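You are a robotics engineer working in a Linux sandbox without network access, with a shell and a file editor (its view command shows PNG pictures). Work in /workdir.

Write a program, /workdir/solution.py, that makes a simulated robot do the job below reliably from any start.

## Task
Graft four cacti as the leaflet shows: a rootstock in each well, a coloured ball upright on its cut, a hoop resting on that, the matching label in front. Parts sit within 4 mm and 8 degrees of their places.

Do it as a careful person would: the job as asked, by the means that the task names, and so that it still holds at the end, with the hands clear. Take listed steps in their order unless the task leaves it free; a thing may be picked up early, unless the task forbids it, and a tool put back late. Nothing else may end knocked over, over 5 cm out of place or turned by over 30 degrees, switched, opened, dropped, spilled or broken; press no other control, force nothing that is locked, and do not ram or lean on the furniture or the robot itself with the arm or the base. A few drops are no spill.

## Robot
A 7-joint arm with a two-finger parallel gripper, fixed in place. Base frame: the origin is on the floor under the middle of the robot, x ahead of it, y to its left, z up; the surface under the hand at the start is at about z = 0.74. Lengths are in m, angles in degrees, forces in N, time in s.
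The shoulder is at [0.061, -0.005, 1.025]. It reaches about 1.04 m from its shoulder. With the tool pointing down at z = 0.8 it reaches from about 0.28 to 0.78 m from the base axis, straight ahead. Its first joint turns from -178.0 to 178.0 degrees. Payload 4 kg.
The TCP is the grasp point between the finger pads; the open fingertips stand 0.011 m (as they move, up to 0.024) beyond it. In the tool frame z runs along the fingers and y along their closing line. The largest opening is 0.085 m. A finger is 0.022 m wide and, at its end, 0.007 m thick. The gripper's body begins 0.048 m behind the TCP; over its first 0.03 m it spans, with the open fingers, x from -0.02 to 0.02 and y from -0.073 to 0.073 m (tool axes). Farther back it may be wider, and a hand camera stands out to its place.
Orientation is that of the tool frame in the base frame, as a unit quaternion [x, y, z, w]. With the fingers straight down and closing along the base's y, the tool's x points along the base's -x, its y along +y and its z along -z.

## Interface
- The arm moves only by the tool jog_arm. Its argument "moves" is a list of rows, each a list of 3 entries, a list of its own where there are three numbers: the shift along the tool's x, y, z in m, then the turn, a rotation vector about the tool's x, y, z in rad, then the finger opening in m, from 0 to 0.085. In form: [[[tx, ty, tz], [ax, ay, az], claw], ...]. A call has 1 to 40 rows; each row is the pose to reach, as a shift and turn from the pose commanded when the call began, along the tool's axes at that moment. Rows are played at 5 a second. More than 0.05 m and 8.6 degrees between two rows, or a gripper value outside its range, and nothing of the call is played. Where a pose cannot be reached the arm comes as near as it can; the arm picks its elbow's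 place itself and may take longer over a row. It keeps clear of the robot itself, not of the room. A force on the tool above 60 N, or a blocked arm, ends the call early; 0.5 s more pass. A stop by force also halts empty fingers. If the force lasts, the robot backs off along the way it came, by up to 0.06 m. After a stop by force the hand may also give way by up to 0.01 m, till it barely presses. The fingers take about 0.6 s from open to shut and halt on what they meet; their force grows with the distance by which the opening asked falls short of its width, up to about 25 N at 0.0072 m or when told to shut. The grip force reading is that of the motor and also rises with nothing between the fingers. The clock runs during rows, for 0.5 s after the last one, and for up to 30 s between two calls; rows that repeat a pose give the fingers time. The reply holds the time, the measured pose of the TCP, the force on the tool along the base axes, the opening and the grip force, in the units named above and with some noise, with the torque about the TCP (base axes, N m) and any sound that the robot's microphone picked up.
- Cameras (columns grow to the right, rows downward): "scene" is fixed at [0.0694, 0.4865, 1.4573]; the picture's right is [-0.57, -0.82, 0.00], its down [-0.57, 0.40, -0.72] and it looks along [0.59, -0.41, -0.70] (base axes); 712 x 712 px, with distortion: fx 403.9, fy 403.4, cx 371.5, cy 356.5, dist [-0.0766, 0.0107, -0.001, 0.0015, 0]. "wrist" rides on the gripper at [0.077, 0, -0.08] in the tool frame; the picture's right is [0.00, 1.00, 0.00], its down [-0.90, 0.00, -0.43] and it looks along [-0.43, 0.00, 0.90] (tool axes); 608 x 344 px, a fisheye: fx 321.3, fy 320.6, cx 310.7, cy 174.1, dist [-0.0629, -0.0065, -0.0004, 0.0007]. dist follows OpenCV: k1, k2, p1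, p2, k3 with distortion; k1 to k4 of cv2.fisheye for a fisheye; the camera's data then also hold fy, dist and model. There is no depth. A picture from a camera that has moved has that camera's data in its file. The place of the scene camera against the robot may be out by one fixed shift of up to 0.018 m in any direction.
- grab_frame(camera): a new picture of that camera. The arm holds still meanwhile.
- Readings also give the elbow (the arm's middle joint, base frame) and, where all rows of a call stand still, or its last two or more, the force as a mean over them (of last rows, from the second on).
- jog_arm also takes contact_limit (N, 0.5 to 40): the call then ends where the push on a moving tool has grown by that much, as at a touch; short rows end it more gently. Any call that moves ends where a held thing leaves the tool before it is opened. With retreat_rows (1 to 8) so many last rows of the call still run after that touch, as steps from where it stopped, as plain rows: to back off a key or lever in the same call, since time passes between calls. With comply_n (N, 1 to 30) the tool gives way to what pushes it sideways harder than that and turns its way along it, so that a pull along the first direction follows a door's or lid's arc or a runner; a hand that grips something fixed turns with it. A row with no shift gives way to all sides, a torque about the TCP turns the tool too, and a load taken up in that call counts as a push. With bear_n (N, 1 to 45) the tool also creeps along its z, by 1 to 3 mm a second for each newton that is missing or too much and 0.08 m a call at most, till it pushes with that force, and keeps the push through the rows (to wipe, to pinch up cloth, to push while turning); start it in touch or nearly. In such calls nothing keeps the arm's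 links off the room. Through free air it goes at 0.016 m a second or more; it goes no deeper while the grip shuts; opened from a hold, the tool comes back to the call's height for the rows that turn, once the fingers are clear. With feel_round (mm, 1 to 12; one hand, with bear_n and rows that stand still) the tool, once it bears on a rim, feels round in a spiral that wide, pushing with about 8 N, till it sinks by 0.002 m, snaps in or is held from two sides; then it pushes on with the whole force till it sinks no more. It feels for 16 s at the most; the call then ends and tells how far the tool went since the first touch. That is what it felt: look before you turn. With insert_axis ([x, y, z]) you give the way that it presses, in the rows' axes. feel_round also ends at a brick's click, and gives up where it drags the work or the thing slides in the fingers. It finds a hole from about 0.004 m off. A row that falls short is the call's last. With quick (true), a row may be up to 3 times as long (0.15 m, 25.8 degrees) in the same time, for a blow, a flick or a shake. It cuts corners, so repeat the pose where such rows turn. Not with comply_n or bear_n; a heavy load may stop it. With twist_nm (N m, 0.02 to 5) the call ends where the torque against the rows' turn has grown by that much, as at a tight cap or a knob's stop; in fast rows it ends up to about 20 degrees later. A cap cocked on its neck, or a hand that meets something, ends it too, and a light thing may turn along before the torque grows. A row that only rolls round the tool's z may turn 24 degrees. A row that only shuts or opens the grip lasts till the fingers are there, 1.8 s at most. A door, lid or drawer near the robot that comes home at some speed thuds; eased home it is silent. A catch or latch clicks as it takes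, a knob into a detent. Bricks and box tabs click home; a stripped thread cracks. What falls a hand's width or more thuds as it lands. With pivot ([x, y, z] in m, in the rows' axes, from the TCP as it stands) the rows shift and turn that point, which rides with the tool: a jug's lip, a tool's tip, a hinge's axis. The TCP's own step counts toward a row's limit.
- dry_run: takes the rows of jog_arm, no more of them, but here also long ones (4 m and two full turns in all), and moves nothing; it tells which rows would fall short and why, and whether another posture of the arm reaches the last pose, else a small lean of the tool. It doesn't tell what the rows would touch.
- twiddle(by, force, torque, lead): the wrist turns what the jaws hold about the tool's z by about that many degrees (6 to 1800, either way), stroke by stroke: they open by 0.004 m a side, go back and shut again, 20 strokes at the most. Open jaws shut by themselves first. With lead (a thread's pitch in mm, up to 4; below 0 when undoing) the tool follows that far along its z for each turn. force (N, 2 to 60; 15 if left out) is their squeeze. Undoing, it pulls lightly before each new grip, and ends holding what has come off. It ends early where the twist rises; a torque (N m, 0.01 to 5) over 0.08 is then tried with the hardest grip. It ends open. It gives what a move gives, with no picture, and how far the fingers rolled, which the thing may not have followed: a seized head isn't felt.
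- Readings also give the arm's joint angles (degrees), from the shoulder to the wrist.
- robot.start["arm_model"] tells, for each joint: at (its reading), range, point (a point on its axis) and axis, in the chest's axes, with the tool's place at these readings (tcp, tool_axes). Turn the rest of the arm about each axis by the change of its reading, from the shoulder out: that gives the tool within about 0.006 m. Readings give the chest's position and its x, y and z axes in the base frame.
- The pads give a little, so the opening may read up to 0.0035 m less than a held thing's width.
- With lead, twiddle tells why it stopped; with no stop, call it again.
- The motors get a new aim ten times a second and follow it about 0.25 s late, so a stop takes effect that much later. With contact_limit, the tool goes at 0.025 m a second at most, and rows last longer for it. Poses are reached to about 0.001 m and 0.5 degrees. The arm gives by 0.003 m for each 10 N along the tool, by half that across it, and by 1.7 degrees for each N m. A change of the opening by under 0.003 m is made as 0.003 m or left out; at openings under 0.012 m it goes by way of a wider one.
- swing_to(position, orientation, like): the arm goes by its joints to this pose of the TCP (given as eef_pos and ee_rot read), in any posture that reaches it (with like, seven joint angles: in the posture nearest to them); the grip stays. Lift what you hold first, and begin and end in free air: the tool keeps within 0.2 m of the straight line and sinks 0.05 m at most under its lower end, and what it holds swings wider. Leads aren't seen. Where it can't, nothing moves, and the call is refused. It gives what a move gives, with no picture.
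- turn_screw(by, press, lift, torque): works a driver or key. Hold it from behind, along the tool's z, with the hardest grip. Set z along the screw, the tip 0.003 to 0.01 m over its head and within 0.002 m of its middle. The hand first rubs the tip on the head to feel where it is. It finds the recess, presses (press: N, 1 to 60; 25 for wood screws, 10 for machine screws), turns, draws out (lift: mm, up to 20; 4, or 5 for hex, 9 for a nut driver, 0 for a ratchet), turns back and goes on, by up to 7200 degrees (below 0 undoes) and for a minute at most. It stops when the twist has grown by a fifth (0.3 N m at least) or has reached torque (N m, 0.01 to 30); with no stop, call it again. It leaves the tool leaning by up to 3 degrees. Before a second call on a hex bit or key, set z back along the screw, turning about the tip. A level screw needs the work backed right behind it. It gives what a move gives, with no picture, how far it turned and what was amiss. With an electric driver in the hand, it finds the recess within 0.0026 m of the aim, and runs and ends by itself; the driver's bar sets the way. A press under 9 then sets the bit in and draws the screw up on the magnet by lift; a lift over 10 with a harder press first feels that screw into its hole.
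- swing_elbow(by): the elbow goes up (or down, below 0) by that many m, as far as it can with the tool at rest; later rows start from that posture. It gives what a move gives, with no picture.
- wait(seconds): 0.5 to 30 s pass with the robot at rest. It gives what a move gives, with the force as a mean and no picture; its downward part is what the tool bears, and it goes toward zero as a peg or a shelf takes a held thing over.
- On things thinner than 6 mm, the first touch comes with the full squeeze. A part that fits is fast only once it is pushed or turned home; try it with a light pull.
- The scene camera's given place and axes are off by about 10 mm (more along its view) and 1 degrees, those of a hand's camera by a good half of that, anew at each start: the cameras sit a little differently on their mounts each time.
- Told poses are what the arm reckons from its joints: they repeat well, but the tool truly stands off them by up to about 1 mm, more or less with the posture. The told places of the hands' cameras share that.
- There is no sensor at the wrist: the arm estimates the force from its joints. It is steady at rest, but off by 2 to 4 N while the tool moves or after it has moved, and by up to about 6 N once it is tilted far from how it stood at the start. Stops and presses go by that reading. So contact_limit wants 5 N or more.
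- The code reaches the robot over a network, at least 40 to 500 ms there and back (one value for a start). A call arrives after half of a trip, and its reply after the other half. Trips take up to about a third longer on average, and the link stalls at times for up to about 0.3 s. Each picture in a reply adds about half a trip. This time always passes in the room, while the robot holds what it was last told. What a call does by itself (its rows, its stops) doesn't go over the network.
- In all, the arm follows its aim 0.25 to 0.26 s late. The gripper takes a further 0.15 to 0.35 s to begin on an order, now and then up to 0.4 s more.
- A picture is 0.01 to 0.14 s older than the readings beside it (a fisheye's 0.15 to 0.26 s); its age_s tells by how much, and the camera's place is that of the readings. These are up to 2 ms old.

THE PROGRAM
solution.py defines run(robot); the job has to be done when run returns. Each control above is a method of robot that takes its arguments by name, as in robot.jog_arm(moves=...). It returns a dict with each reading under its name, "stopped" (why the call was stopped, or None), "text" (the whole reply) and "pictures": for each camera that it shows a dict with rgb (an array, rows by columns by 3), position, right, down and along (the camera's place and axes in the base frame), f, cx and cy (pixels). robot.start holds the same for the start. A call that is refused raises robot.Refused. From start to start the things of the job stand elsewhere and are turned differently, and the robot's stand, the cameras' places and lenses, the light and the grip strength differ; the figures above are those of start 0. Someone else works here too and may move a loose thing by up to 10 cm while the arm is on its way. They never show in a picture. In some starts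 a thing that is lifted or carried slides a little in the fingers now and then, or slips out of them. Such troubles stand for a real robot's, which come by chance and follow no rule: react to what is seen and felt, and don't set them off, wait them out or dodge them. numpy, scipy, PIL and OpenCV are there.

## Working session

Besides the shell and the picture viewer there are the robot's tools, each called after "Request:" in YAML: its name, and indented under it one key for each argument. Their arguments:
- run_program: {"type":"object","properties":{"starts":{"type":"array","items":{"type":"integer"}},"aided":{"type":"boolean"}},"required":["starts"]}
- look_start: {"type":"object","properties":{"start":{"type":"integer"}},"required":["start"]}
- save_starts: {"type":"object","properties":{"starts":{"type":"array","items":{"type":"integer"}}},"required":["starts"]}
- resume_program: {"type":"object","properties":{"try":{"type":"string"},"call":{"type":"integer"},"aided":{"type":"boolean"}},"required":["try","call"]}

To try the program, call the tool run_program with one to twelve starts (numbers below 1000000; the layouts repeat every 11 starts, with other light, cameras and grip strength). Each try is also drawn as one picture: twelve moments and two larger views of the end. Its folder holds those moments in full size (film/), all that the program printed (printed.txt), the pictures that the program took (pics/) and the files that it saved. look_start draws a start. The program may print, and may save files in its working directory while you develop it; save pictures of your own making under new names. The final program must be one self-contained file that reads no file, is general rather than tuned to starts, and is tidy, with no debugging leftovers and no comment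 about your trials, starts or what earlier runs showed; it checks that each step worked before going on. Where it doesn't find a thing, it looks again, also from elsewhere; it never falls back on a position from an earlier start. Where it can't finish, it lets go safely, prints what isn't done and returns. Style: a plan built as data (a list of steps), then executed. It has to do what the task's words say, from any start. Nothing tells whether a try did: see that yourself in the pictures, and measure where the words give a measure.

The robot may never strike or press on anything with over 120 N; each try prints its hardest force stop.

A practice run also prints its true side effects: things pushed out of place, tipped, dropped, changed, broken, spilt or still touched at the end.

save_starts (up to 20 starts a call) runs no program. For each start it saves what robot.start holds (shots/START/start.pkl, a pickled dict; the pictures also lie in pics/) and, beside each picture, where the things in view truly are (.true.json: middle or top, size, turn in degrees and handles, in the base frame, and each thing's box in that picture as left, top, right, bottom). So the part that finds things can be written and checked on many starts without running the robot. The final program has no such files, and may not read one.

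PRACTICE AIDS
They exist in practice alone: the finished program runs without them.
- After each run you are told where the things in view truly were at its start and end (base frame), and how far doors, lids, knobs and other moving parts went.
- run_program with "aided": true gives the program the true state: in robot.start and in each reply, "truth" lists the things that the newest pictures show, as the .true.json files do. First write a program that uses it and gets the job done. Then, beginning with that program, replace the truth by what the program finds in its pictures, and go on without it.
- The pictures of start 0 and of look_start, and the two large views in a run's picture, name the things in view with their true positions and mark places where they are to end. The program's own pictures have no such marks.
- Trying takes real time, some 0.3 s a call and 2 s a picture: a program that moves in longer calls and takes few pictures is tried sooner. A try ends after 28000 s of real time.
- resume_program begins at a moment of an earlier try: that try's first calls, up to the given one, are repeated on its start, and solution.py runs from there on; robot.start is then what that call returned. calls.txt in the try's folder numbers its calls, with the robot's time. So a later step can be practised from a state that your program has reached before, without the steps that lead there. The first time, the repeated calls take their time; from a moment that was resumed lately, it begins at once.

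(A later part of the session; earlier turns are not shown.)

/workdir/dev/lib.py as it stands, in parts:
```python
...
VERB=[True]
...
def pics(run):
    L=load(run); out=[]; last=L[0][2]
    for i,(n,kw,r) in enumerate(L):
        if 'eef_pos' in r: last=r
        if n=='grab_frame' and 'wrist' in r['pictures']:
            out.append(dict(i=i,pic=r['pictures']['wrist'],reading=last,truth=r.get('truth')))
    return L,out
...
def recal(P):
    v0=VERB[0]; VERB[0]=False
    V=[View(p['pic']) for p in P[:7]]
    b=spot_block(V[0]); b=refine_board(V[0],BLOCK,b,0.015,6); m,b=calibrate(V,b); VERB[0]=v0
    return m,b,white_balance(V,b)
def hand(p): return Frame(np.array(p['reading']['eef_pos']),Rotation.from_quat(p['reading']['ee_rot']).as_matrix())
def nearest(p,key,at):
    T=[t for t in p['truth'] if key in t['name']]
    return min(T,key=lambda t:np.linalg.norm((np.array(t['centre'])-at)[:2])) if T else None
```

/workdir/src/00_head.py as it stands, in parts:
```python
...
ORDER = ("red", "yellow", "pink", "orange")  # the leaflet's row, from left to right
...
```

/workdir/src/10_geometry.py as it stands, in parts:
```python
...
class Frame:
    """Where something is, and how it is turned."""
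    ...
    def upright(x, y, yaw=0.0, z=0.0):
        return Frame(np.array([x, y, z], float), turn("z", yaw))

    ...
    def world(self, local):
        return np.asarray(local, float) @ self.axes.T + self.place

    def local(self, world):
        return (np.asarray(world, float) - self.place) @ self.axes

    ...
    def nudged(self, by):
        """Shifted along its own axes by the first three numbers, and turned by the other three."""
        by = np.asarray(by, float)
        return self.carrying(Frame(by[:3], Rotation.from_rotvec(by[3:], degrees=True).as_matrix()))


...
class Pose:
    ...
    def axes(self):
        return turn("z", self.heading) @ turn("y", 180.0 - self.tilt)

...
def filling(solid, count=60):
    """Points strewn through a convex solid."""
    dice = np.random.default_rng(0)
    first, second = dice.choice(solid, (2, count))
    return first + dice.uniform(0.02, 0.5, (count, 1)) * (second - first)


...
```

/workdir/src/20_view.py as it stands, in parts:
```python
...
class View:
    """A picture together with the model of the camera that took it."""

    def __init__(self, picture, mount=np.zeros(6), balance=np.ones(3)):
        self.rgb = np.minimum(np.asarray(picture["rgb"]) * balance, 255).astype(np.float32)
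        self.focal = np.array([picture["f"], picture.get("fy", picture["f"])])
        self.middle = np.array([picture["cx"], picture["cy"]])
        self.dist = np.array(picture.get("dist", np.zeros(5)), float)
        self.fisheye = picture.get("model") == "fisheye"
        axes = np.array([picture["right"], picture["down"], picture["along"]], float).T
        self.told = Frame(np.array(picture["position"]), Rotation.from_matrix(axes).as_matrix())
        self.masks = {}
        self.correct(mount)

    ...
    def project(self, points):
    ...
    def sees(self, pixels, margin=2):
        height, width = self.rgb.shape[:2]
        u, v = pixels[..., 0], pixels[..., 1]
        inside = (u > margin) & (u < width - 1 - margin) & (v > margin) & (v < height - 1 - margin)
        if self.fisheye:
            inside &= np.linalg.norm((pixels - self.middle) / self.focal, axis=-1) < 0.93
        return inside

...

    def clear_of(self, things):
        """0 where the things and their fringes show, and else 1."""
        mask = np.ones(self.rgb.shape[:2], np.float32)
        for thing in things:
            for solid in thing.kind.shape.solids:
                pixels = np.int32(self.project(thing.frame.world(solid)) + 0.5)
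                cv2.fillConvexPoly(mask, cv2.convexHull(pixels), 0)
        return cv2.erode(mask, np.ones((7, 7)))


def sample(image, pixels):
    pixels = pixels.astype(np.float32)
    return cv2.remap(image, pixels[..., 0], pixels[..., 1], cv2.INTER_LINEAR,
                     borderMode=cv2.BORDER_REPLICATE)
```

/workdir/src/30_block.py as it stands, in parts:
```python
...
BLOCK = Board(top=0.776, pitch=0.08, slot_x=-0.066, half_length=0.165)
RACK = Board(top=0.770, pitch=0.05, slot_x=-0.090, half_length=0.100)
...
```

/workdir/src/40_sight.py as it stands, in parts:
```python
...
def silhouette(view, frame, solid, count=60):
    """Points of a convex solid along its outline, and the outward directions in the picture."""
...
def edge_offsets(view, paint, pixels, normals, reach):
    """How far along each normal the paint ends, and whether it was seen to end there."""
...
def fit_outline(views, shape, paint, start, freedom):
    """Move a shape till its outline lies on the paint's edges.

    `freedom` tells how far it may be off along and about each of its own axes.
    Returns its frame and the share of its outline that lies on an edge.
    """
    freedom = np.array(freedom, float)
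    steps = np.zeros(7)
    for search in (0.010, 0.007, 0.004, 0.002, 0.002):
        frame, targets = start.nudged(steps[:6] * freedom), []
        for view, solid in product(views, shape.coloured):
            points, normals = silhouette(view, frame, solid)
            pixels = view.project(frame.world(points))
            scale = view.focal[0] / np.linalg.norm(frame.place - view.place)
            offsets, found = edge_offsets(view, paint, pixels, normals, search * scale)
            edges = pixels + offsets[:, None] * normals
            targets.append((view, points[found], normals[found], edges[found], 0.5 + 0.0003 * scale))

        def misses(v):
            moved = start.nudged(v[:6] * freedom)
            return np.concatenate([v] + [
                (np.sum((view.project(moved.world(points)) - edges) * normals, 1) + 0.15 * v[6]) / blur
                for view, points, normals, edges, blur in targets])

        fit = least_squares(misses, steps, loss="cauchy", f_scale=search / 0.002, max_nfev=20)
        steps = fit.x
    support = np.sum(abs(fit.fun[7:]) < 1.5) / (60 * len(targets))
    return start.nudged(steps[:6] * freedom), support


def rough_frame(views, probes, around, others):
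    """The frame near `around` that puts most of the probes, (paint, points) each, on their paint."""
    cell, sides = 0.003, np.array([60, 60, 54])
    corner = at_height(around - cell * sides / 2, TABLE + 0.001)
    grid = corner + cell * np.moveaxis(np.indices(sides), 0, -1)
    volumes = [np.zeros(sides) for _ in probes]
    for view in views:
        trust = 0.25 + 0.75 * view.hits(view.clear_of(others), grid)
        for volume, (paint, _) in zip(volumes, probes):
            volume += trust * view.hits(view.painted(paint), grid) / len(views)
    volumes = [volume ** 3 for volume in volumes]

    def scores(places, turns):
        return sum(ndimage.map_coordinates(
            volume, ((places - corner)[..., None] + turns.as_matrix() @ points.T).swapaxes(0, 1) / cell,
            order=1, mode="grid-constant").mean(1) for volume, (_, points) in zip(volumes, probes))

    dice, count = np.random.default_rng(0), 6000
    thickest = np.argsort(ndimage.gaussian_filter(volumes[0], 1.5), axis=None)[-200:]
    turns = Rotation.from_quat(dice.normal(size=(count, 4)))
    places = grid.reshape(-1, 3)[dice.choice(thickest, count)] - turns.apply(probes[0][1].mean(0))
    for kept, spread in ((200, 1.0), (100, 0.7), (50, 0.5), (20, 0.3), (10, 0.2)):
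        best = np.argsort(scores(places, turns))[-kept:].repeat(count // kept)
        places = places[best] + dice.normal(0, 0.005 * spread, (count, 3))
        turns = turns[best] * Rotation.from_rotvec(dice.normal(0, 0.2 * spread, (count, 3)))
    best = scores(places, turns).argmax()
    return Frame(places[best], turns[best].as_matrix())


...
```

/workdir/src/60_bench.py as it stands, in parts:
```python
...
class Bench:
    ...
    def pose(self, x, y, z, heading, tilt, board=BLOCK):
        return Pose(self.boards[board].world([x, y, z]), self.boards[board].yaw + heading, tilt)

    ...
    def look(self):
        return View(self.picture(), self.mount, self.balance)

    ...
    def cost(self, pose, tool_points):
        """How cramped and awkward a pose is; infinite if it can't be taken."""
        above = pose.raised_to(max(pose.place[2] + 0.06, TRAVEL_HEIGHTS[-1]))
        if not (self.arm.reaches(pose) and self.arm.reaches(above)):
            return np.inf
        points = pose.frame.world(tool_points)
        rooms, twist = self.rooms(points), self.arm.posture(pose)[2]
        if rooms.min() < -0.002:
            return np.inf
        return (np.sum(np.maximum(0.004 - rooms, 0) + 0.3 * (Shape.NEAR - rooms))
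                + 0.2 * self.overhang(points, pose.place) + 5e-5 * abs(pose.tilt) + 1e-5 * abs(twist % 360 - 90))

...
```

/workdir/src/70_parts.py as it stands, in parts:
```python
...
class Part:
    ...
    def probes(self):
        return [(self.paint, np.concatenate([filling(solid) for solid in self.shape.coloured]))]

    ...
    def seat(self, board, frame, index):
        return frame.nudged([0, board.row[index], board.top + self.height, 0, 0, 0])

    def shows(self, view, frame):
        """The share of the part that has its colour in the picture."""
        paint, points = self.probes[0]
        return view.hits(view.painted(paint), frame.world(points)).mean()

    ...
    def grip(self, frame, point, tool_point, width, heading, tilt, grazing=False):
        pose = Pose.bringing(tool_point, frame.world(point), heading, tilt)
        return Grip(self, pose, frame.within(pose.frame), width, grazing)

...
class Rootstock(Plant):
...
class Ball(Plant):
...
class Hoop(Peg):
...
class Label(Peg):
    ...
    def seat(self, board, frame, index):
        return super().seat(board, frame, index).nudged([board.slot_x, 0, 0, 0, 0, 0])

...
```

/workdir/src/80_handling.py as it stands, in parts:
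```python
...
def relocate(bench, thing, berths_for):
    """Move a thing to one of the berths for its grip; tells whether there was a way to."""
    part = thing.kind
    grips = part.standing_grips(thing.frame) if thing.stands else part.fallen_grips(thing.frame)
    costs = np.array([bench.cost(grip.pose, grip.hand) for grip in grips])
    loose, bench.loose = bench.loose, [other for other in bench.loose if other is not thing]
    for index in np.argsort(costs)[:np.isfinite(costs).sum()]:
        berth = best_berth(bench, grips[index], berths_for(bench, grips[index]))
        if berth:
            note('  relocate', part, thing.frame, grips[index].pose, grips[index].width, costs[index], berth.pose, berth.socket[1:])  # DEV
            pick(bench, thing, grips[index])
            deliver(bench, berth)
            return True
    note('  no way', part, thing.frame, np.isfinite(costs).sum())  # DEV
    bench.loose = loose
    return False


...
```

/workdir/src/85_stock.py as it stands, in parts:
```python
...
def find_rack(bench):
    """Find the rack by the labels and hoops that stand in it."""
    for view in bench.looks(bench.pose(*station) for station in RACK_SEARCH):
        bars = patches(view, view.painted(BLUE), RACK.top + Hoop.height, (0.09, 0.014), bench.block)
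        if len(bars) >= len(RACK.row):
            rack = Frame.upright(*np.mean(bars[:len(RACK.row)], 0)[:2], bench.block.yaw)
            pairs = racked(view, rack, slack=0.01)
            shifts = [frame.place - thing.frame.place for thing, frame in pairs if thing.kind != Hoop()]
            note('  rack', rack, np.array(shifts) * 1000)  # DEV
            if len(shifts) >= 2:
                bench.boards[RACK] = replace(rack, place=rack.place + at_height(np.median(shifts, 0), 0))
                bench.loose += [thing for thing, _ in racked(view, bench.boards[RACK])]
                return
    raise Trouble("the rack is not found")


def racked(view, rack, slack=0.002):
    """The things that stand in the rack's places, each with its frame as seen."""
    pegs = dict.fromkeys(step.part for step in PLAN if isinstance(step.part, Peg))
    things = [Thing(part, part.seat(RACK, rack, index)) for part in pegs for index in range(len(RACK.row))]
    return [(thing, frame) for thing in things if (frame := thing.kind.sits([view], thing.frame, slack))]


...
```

```bash
cd /workdir && python3 - <<'E'
s=open('src/10_geometry.py').read()
s+='''
    def hides(self, points, eye):
        """For each point: does a solid stand between it and the eye?"""
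        hidden = np.zeros(points.shape[:-1], bool)
        for faces in self.faces:
            at_point, at_eye = (p @ faces[:, :3].T + faces[:, 3] + 1e-4 for p in (points, eye))
            crossing = at_point / (at_point - at_eye + 1e-12)
            hidden |= (np.where(at_eye < at_point, crossing, 0).max(-1, initial=0)
                       < np.where(at_eye < at_point, 1, crossing).min(-1, initial=1))
        return hidden
'''
open('src/10_geometry.py','w').write(s)
s=open('src/20_view.py').read()
s=s.replace('balance=np.ones(3)):','balance=np.ones(3), boards=()):').replace('        self.masks = {}\n','        self.boards, self.masks = boards, {}\n')
s=s.replace('''    def clear_of(''','''    def hidden(self, points, shape=None, frame=None):
        """For each point: is it in or behind a board, or the given shape?"""
        screens = [(board.shape, at) for board, at in self.boards] + [(shape, frame)] * bool(shape)
        return sum((screen.hides(at.local(points), at.local(self.place)) for screen, at in screens),
                   np.zeros(points.shape[:-1], bool))

    def clear_of(''')
open('src/20_view.py','w').write(s)
s=open('src/60_bench.py').read()
s=s.replace('self.mount, self.balance)','self.mount, self.balance, list(self.boards.items()))')
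s=s.replace('5e-5 * abs(pose.tilt)','2e-6 * pose.tilt ** 2')
open('src/60_bench.py','w').write(s)
s=open('src/80_handling.py').read()
s=s.replace('bench.cost(grip.pose, grip.hand) for grip','bench.cost(grip.pose, grip.hand) + 2e-6 * grip.upright_tilt ** 2 for grip')
open('src/80_handling.py','w').write(s)
s=open('src/85_stock.py').read()
s=s.replace('''            pairs = racked(view, rack, slack=0.01)''','''            view.boards.append((RACK, rack))
            pairs = racked(view, rack, slack=0.01)''')
open('src/85_stock.py','w').write(s)
s=open('src/40_sight.py').read()
a=s.index('    freedom = np.array(freedom, float)'); b=s.index('def rough_frame')
s=s[:a]+'''    free = np.append(np.diag(freedom)[np.nonzero(freedom)], [np.zeros(6)], 0)
    steps = np.zeros(len(free))  # the last one lets all edges lie a little further in or out
    for search in (0.010, 0.007, 0.004, 0.002, 0.002):
        frame, targets, exposed = start.nudged(steps @ free), [], 0
        for view, solid in product(views, shape.coloured):
            points, normals = silhouette(view, frame, solid)
            pixels = view.project(frame.world(points))
            scale = view.focal[0] / np.linalg.norm(frame.place - view.place)
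            offsets, found = edge_offsets(view, paint, pixels, normals, search * scale)
            beside = frame.world(points) + 0.0005 * normals @ view.axes[:, :2].T
            visible = view.sees(pixels) & ~view.hidden(beside, shape, frame)
            found, exposed = found & visible, exposed + visible.sum()
            edges = pixels + offsets[:, None] * normals
            targets.append((view, points[found], normals[found], edges[found], 0.5 + 0.0003 * scale))

        def misses(v):
            moved = start.nudged(v @ free)
            return np.concatenate([
                (np.sum((view.project(moved.world(points)) - edges) * normals, 1) + 0.15 * v[-1]) / blur
                for view, points, normals, edges, blur in targets])

        def damped(v):
            miss, knee = misses(v), search / 0.002
            return np.append(v, knee * np.sign(miss) * np.sqrt(np.log1p((miss / knee) ** 2)))

        steps = least_squares(damped, steps, max_nfev=20, ftol=1e-4).x
    return start.nudged(steps @ free), np.sum(abs(misses(steps)) < 1.5) / max(exposed, 30)


'''+s[b:]
s=s.replace('the share of its outline that','the share of its visible outline that')
open('src/40_sight.py','w').write(s)
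E
cat >> dev/lib.py <<'E'
def boards(b): return [(BLOCK,b),(RACK,b.nudged([.005,-.335,0,0,0,0]))]
def kind_of(t):
    n=t['name']; c=n.split()[0]
    return Rootstock() if 'root' in n else Hoop() if 'hoop' in n else Ball(c) if 'ball' in n else Label(c)
MID={'Rootstock':0,'Ball':.002,'Hoop':-.062,'Label':-.02}
OLD=['009_start0']+['010_start%d'%s for s in range(1,7)]+['011_start%d'%s for s in range(7,13)]
E
cat > dev/tmp.py <<'E'
exec(open('/workdir/dev/lib.py').read()); VERB[0]=False
for run in OLD:
    L,P=pics(run); m,b,g=recal(P); B=boards(b)
    R=[p for p in P if np.linalg.norm(b.local(hand(p).place)-[-.05,-.33,.96])<.005]
    v=View(R[0]['pic'],m,g,B); out=[]
    for i,c in enumerate(('pink','red','orange','yellow')):
        p=Label(c); f=p.seat(RACK,B[1][1],i); px=v.project(f.world(filling(p.shape.coloured[0])*[0,.7,.7]))[None]
        rgb=np.median(sample(v.rgb,px)[0],0); t=rgb@np.exp(2j*np.pi/3*np.arange(3))/(rgb.max()+8)
        fr,s=fit_outline([v],p.shape,p.paint,f,(.01,.01,.002,0,0,0))
        out.append('h%3.0f s%.2f m%3.0f sh%.2f/%.2f su%.2f e%.1f'%(np.angle(t,deg=True),abs(t),rgb.max(),p.shows(v,f),max(Label(o).shows(v,f) for o in ORDER if o!=c),s,np.linalg.norm(fr.place-f.place)*1e3))
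    print(run[9:].rjust(2),*out,sep=' | ')
    out=[]
    for c in ('red','orange','yellow'):
        hs=[]
        for p in P[7:60]:
            t=nearest(p,c+' cactus',np.zeros(3))
            if t is None or p['reading']['opening']<.08: continue
            v=View(p['pic'],m,g,B); f=Frame.upright(*t['centre'][:2],0,.751); px=v.project(f.place)
            if v.sees(px,20) and px[1]<230:
                rgb=np.median(sample(v.rgb,v.project(f.world(Ball(c).probes[0][1]*.7))[None])[0],0); hs.append([np.angle(rgb@np.exp(2j*np.pi/3*np.arange(3)),deg=True),Ball(c).shows(v,f),max(Ball(o).shows(v,f) for o in ORDER if o!=c)])
        hs=np.array(hs); out.append('h%.0f..%.0f sh%.2f/%.2f'%(hs[:,0].min(),hs[:,0].max(),hs[:,1].min(),hs[:,2].max()) if len(hs) else '-')
    print('      balls',*out,sep=' | ')
E
OMP_NUM_THREADS=1 python3 dev/tmp.py
```

```text
 0 | h-19 s0.41 m173 sh0.50/0.05 su0.84 e0.7 | h  5 s0.64 m145 sh0.49/0.28 su0.89 e0.6 | h 22 s0.66 m164 sh0.76/0.00 su0.85 e2.3 | h 45 s0.68 m168 sh0.74/0.00 su0.79 e3.3
      balls | h1..2 sh0.97/0.03 | h18..19 sh0.98/0.00 | h44..45 sh0.98/0.00
 1 | h-22 s0.41 m167 sh0.57/0.00 su0.85 e1.5 | h  5 s0.63 m135 sh0.60/0.17 su0.90 e1.0 | h 23 s0.65 m156 sh0.83/0.00 su0.82 e2.8 | h 46 s0.67 m157 sh0.72/0.00 su0.72 e3.1
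      balls | h-0..15 sh0.05/0.50 | h18..19 sh0.95/0.00 | h44..44 sh1.00/0.00
 2 | h-18 s0.40 m149 sh0.56/0.03 su0.81 e2.6 | h  5 s0.63 m121 sh0.49/0.17 su0.89 e2.3 | h 22 s0.66 m134 sh0.70/0.00 su0.85 e4.0 | h 45 s0.67 m135 sh0.69/0.00 su0.67 e4.1
      balls | h-1..1 sh0.92/0.00 | h18..21 sh0.95/0.00 | h44..45 sh0.87/0.00
 3 | h-31 s0.38 m193 sh0.59/0.03 su0.85 e1.4 | h  4 s0.62 m165 sh0.53/0.25 su0.90 e0.9 | h 23 s0.63 m189 sh0.78/0.00 su0.81 e3.2 | h 48 s0.66 m195 sh0.72/0.00 su0.75 e3.4
      balls | h-2..-1 sh0.97/0.00 | h17..19 sh0.97/0.00 | h47..47 sh0.95/0.00
 4 | h-18 s0.42 m172 sh0.49/0.07 su0.79 e0.7 | h  6 s0.63 m144 sh0.42/0.24 su0.81 e0.5 | h 22 s0.65 m166 sh0.68/0.00 su0.82 e1.6 | h 45 s0.67 m163 sh0.76/0.00 su0.75 e2.9
      balls | h1..2 sh0.95/0.02 | h19..19 sh0.98/0.00 | h43..45 sh1.00/0.00
 5 | h-14 s0.44 m242 sh0.42/0.25 su0.84 e1.0 | h  6 s0.64 m200 sh0.36/0.38 su0.88 e0.8 | h 23 s0.66 m221 sh0.75/0.00 su0.86 e1.9 | h 44 s0.68 m219 sh0.72/0.00 su0.82 e2.6
      balls | h4..16 sh0.02/0.83 | h22..49 sh0.17/0.63 | h60..60 sh0.30/0.00
 6 | h-21 s0.41 m243 sh0.56/0.03 su0.84 e0.3 | h  5 s0.64 m213 sh0.45/0.28 su0.83 e0.6 | h 23 s0.65 m250 sh0.73/0.00 su0.85 e2.3 | h 46 s0.68 m243 sh0.76/0.00 su0.83 e3.3
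      balls | h2..15 sh0.00/0.72 | h20..21 sh0.98/0.00 | h47..49 sh0.88/0.00
 7 | h-22 s0.42 m139 sh0.51/0.06 su0.82 e0.6 | h  5 s0.66 m113 sh0.42/0.30 su0.89 e0.7 | h 22 s0.68 m131 sh0.79/0.00 su0.86 e2.9 | h 45 s0.70 m128 sh0.77/0.00 su0.75 e3.5
      balls | h0..16 sh0.00/0.77 | h18..20 sh0.97/0.00 | h44..45 sh0.97/0.00
 8 | h-20 s0.41 m188 sh0.53/0.01 su0.84 e0.9 | h  4 s0.62 m159 sh0.54/0.19 su0.90 e0.5 | h 22 s0.63 m172 sh0.76/0.00 su0.82 e2.7 | h 46 s0.65 m173 sh0.74/0.00 su0.74 e3.3
      balls | h1..17 sh0.00/0.57 | h18..19 sh0.97/0.00 | h44..54 sh0.70/0.00
 9 | h-14 s0.40 m203 sh0.50/0.05 su0.79 e1.7 | h  6 s0.62 m171 sh0.48/0.28 su0.85 e1.5 | h 22 s0.66 m198 sh0.78/0.00 su0.88 e2.9 | h 45 s0.67 m198 sh0.72/0.00 su0.75 e3.3
      balls | h2..3 sh0.95/0.02 | h19..20 sh1.00/0.00 | h43..44 sh0.97/0.00
10 | h-23 s0.40 m134 sh0.54/0.03 su0.85 e1.1 | h  4 s0.61 m117 sh0.56/0.23 su0.90 e0.5 | h 21 s0.62 m135 sh0.82/0.00 su0.81 e2.3 | h 45 s0.64 m131 sh0.78/0.00 su0.64 e2.8
      balls | h-1..-1 sh0.98/0.00 | h18..20 sh0.95/0.00 | h45..45 sh0.98/0.00
11 | h-23 s0.40 m251 sh0.59/0.00 su0.84 e1.4 | h  3 s0.62 m215 sh0.56/0.21 su0.87 e0.8 | h 23 s0.64 m244 sh0.81/0.00 su0.84 e2.3 | h 46 s0.66 m246 sh0.78/0.00 su0.76 e3.2
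      balls | h1..1 sh0.50/0.02 | h18..20 sh0.98/0.00 | h44..45 sh0.98/0.00
12 | h-13 s0.43 m195 sh0.43/0.12 su0.84 e0.8 | h  6 s0.65 m160 sh0.47/0.28 su0.90 e1.0 | h 22 s0.66 m180 sh0.79/0.00 su0.88 e2.7 | h 44 s0.68 m171 sh0.72/0.00 su0.82 e3.1
      balls | h2..4 sh0.97/0.03 | h19..25 sh0.95/0.02 | h43..43 sh0.65/0.00
```

```bash
cd /workdir && wc -l src/*.py dev/*.py && cat src/00_head.py src/10_geometry.py src/20_view.py
```

```text
    26 src/00_head.py
   151 src/10_geometry.py
   107 src/20_view.py
   135 src/30_block.py
   173 src/40_sight.py
   171 src/50_arm.py
   170 src/60_bench.py
   352 src/70_parts.py
   139 src/80_handling.py
   132 src/85_stock.py
    88 src/90_run.py
    40 dev/base.py
    28 dev/cam.py
    19 dev/collect.py
    18 dev/crop.py
    32 dev/det.py
    15 dev/drops.py
    31 dev/fake.py
    41 dev/hook.py
    50 dev/lib.py
     7 dev/lm.py
    27 dev/m1.py
    25 dev/m2.py
    10 dev/mont.py
    65 dev/p_view.py
    12 dev/plan.py
    19 dev/pots.py
    14 dev/slides.py
     9 dev/sum.py
    11 dev/t1.py
    22 dev/tmp.py
    10 dev/touch.py
  2149 total
"""Graft a row of four cacti: rootstocks, balls, hoops and labels, in the leaflet's order.

Lengths are in m and angles in degrees. The frames of the block and the rack have
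x towards the back of the table, y to the left along the row and z as in the base frame.
"""
from collections import Counter
from dataclasses import dataclass, replace
from functools import cached_property, lru_cache
from itertools import product

import cv2
import numpy as np
from scipy import ndimage
from scipy.optimize import least_squares
from scipy.spatial import ConvexHull
from scipy.spatial.transform import Rotation

ORDER = ("red", "yellow", "pink", "orange")  # the leaflet's row, from left to right
UP = np.array([0.0, 0.0, 1.0])
TABLE = 0.74
LEG_X = 0.038
LEG_RADIUS = 0.002


class Trouble(Exception):
    """Something did not go as it should."""

class Trouble(Exception):
    """A step did not go as it should."""


# ---------------------------------------------------------------- geometry

def turn(axis, angle):
    return Rotation.from_euler(axis, angle, degrees=True).as_matrix()


def at_height(point, z):
    return np.array([point[0], point[1], z])


def unit(vectors):
    return vectors / (np.linalg.norm(vectors, axis=-1, keepdims=True) + 1e-12)


def azimuth(vector):
    return np.degrees(np.arctan2(vector[1], vector[0]))


def wrapped(angle):
    return (angle + 180) % 360 - 180


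def apart(a, b):
    """The level distance between two places."""
    return np.linalg.norm((a - b)[:2])


def peak_offset(before, peak, after):
    """Where the parabola through three neighbouring values has its top."""
    return np.clip(0.5 * (before - after) / np.minimum(before - 2 * peak + after, -1e-9), -1, 1)


@dataclass(frozen=True)
class Frame:
    """Where something is, and how it is turned."""
    place: np.ndarray
    axes: np.ndarray

    @staticmethod
    def upright(x, y, yaw=0.0, z=0.0):
        return Frame(np.array([x, y, z], float), turn("z", yaw))

    @property
    def yaw(self):
        return azimuth(self.axes[:, 0])

    @property
    def lean(self):
        return np.degrees(np.arccos(np.clip(self.axes[2, 2], -1, 1)))

    def world(self, local):
        return np.asarray(local, float) @ self.axes.T + self.place

    def local(self, world):
        return (np.asarray(world, float) - self.place) @ self.axes

    def carrying(self, inner):
        """Where a frame is that is given within this one."""
        return Frame(self.world(inner.place), self.axes @ inner.axes)

    def within(self, outer):
        """This frame as it is given within another."""
        return Frame(outer.local(self.place), outer.axes.T @ self.axes)

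    def nudged(self, by):
        """Shifted along its own axes by the first three numbers, and turned by the other three."""
        by = np.asarray(by, float)
        return self.carrying(Frame(by[:3], Rotation.from_rotvec(by[3:], degrees=True).as_matrix()))


@dataclass(frozen=True)
class Pose:
    """The hand: its camera looks towards `heading`, and its fingers lean that way by `tilt`."""
    place: np.ndarray
    heading: float
    tilt: float = 0.0

    @cached_property
    def axes(self):
        return turn("z", self.heading) @ turn("y", 180.0 - self.tilt)

    @property
    def leaning(self):
        """The tilt as a rotation vector."""
        return -self.tilt * self.axes[:, 1]

    @property
    def frame(self):
        return Frame(self.place, self.axes)

    def shifted(self, by):
        return replace(self, place=self.place + by)

    def raised_to(self, z):
        return replace(self, place=at_height(self.place, z))

    @staticmethod
    def bringing(tool_point, target, heading, tilt=0.0):
        """The pose that brings a point given in the tool frame to `target`."""
        pose = Pose(np.asarray(target, float), heading, tilt)
        return pose.shifted(-pose.axes @ np.asarray(tool_point, float))



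def box(xs, ys, zs):
    return np.array(list(product(xs, ys, zs)))


def lathe(*rings, sides=36):
    """Points round the z axis on rings given as (height, radius)."""
    angles = np.linspace(0, 2 * np.pi, sides, endpoint=False)
    return np.array([[r * np.cos(a), r * np.sin(a), z] for z, r in rings for a in angles])


def filling(solid, count=60):
    """Points strewn through a convex solid."""
    dice = np.random.default_rng(0)
    first, second = dice.choice(solid, (2, count))
    return first + dice.uniform(0.02, 0.5, (count, 1)) * (second - first)


class Shape:
    """Convex solids, each given by its corners: those that bear a part's colour, and the rest."""
    NEAR = 0.015

    def __init__(self, coloured=(), plain=()):
        self.coloured, self.solids = coloured, (*coloured, *plain)
        self.faces = [np.unique(ConvexHull(s).equations.round(6), axis=0) for s in self.solids]
        self.points = np.concatenate([*self.solids, *map(filling, self.solids)])
        self.low, self.high = self.points.min(0), self.points.max(0)

    def distance(self, points):
        """How near the nearest of the points is, up to NEAR; below 0 inside."""
        near = points[((points > self.low - self.NEAR) & (points < self.high + self.NEAR)).all(1)]
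        return min((near @ faces[:, :3].T + faces[:, 3]).max(1).min(initial=self.NEAR)
                   for faces in self.faces)

    def hides(self, points, eye):
        """For each point: does a solid stand between it and the eye?"""
        hidden = np.zeros(points.shape[:-1], bool)
        for faces in self.faces:
            at_point, at_eye = (p @ faces[:, :3].T + faces[:, 3] + 1e-4 for p in (points, eye))
            crossing = at_point / (at_point - at_eye + 1e-12)
            hidden |= (np.where(at_eye < at_point, crossing, 0).max(-1, initial=0)
                       < np.where(at_eye < at_point, 1, crossing).min(-1, initial=1))
        return hidden

# ---------------------------------------------------------------- cameras

class View:
    """A picture together with the model of the camera that took it."""

    def __init__(self, picture, mount=np.zeros(6), balance=np.ones(3), boards=()):
        self.rgb = np.minimum(np.asarray(picture["rgb"]) * balance, 255).astype(np.float32)
        self.focal = np.array([picture["f"], picture.get("fy", picture["f"])])
        self.middle = np.array([picture["cx"], picture["cy"]])
        self.dist = np.array(picture.get("dist", np.zeros(5)), float)
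        self.fisheye = picture.get("model") == "fisheye"
        axes = np.array([picture["right"], picture["down"], picture["along"]], float).T
        self.told = Frame(np.array(picture["position"]), Rotation.from_matrix(axes).as_matrix())
        self.boards, self.masks = boards, {}
        self.correct(mount)

    def correct(self, mount):
        """Allow for the camera's shift and turn on its mount."""
        camera = self.told.nudged(mount)
        self.place, self.axes = camera.place, camera.axes

    def project(self, points):
        q = (np.asarray(points, float) - self.place) @ self.axes
        k = self.dist
        if self.fisheye:
            r = np.hypot(q[..., 0], q[..., 1]) + 1e-12
            t = np.minimum(np.arctan2(r, q[..., 2]), 1.6)
            flat = q[..., :2] * (t * np.polyval([*k[3::-1], 1], t * t) / r)[..., None]
        else:
            x, y = np.moveaxis(q[..., :2] / np.maximum(q[..., 2:], 1e-3), -1, 0)
            s = x * x + y * y
            gain = np.polyval([k[4], k[1], k[0], 1], s)
            flat = np.stack([x * gain + 2 * k[2] * x * y + k[3] * (s + 2 * x * x),
                             y * gain + 2 * k[3] * x * y + k[2] * (s + 2 * y * y)], -1)
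        return flat * self.focal + self.middle

    def rays(self, pixels):
        """Directions in the base frame of the hand camera's pixels."""
        flat = (np.asarray(pixels, float) - self.middle) / self.focal
        bent = np.linalg.norm(flat, axis=-1, keepdims=True)
        t = bent
        for _ in range(10):
            t = bent / np.polyval([*self.dist[3::-1], 1], t * t)
        return np.concatenate([np.sin(t) * unit(flat), np.cos(t)], -1) @ self.axes.T

    def on_level(self, pixels, z):
        """Where the pixels' rays meet the level plane at height z."""
        rays = self.rays(pixels)
        return self.place + rays * (z - self.place[2]) / np.minimum(rays[..., 2:], -1e-3)

    def sees(self, pixels, margin=2):
        height, width = self.rgb.shape[:2]
        u, v = pixels[..., 0], pixels[..., 1]
        inside = (u > margin) & (u < width - 1 - margin) & (v > margin) & (v < height - 1 - margin)
        if self.fisheye:
            inside &= np.linalg.norm((pixels - self.middle) / self.focal, axis=-1) < 0.93
        return inside

    def level_map(self, image, xs, ys, z, frame=Frame.upright(0, 0)):
        """An image as it falls on a level plane (rows by ys, columns by xs), and what is seen."""
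        grid = np.stack([*np.meshgrid(xs, ys), np.full((len(ys), len(xs)), z)], -1)
        pixels = self.project(frame.world(grid))
        return sample(image, pixels), self.sees(pixels)

    @cached_property
    def tint(self):
        """Each pixel's hue and saturation as the angle and size of a complex number."""
        smooth = cv2.GaussianBlur(self.rgb, (0, 0), 0.7)
        return smooth @ np.exp(2j * np.pi / 3 * np.arange(3)) / (smooth.max(-1) + 8)

    def painted(self, paint):
        """1 where the picture has the paint's colour, which glare makes paler, and else 0."""
        if paint not in self.masks:
            glare = np.clip((self.rgb.max(-1) - 200) / 50, 0, 1)
            off = abs(np.angle(self.tint * np.exp(-1j * np.radians(paint.hue)), deg=True))
            self.masks[paint] = np.float32((off < paint.spread + 4 * glare)
                                           & (abs(self.tint) > paint.palest * (1 - 0.3 * glare)))
        return self.masks[paint]

    def hits(self, mask, points):
        """For each point: does it fall on the mask?"""
        pixels = self.project(points)
        columns, rows = np.moveaxis(np.int32(pixels + 0.5) % mask.shape[::-1], -1, 0)
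        return self.sees(pixels) & (mask[rows, columns] > 0)

    def hidden(self, points, shape=None, frame=None):
        """For each point: is it in or behind a board, or the given shape?"""
        screens = [(board.shape, at) for board, at in self.boards] + [(shape, frame)] * bool(shape)
        return sum((screen.hides(at.local(points), at.local(self.place)) for screen, at in screens),
                   np.zeros(points.shape[:-1], bool))

    def clear_of(self, things):
        """0 where the things and their fringes show, and else 1."""
        mask = np.ones(self.rgb.shape[:2], np.float32)
        for thing in things:
            for solid in thing.kind.shape.solids:
                pixels = np.int32(self.project(thing.frame.world(solid)) + 0.5)
                cv2.fillConvexPoly(mask, cv2.convexHull(pixels), 0)
        return cv2.erode(mask, np.ones((7, 7)))


def sample(image, pixels):
    pixels = pixels.astype(np.float32)
    return cv2.remap(image, pixels[..., 0], pixels[..., 1], cv2.INTER_LINEAR,
                     borderMode=cv2.BORDER_REPLICATE)
```

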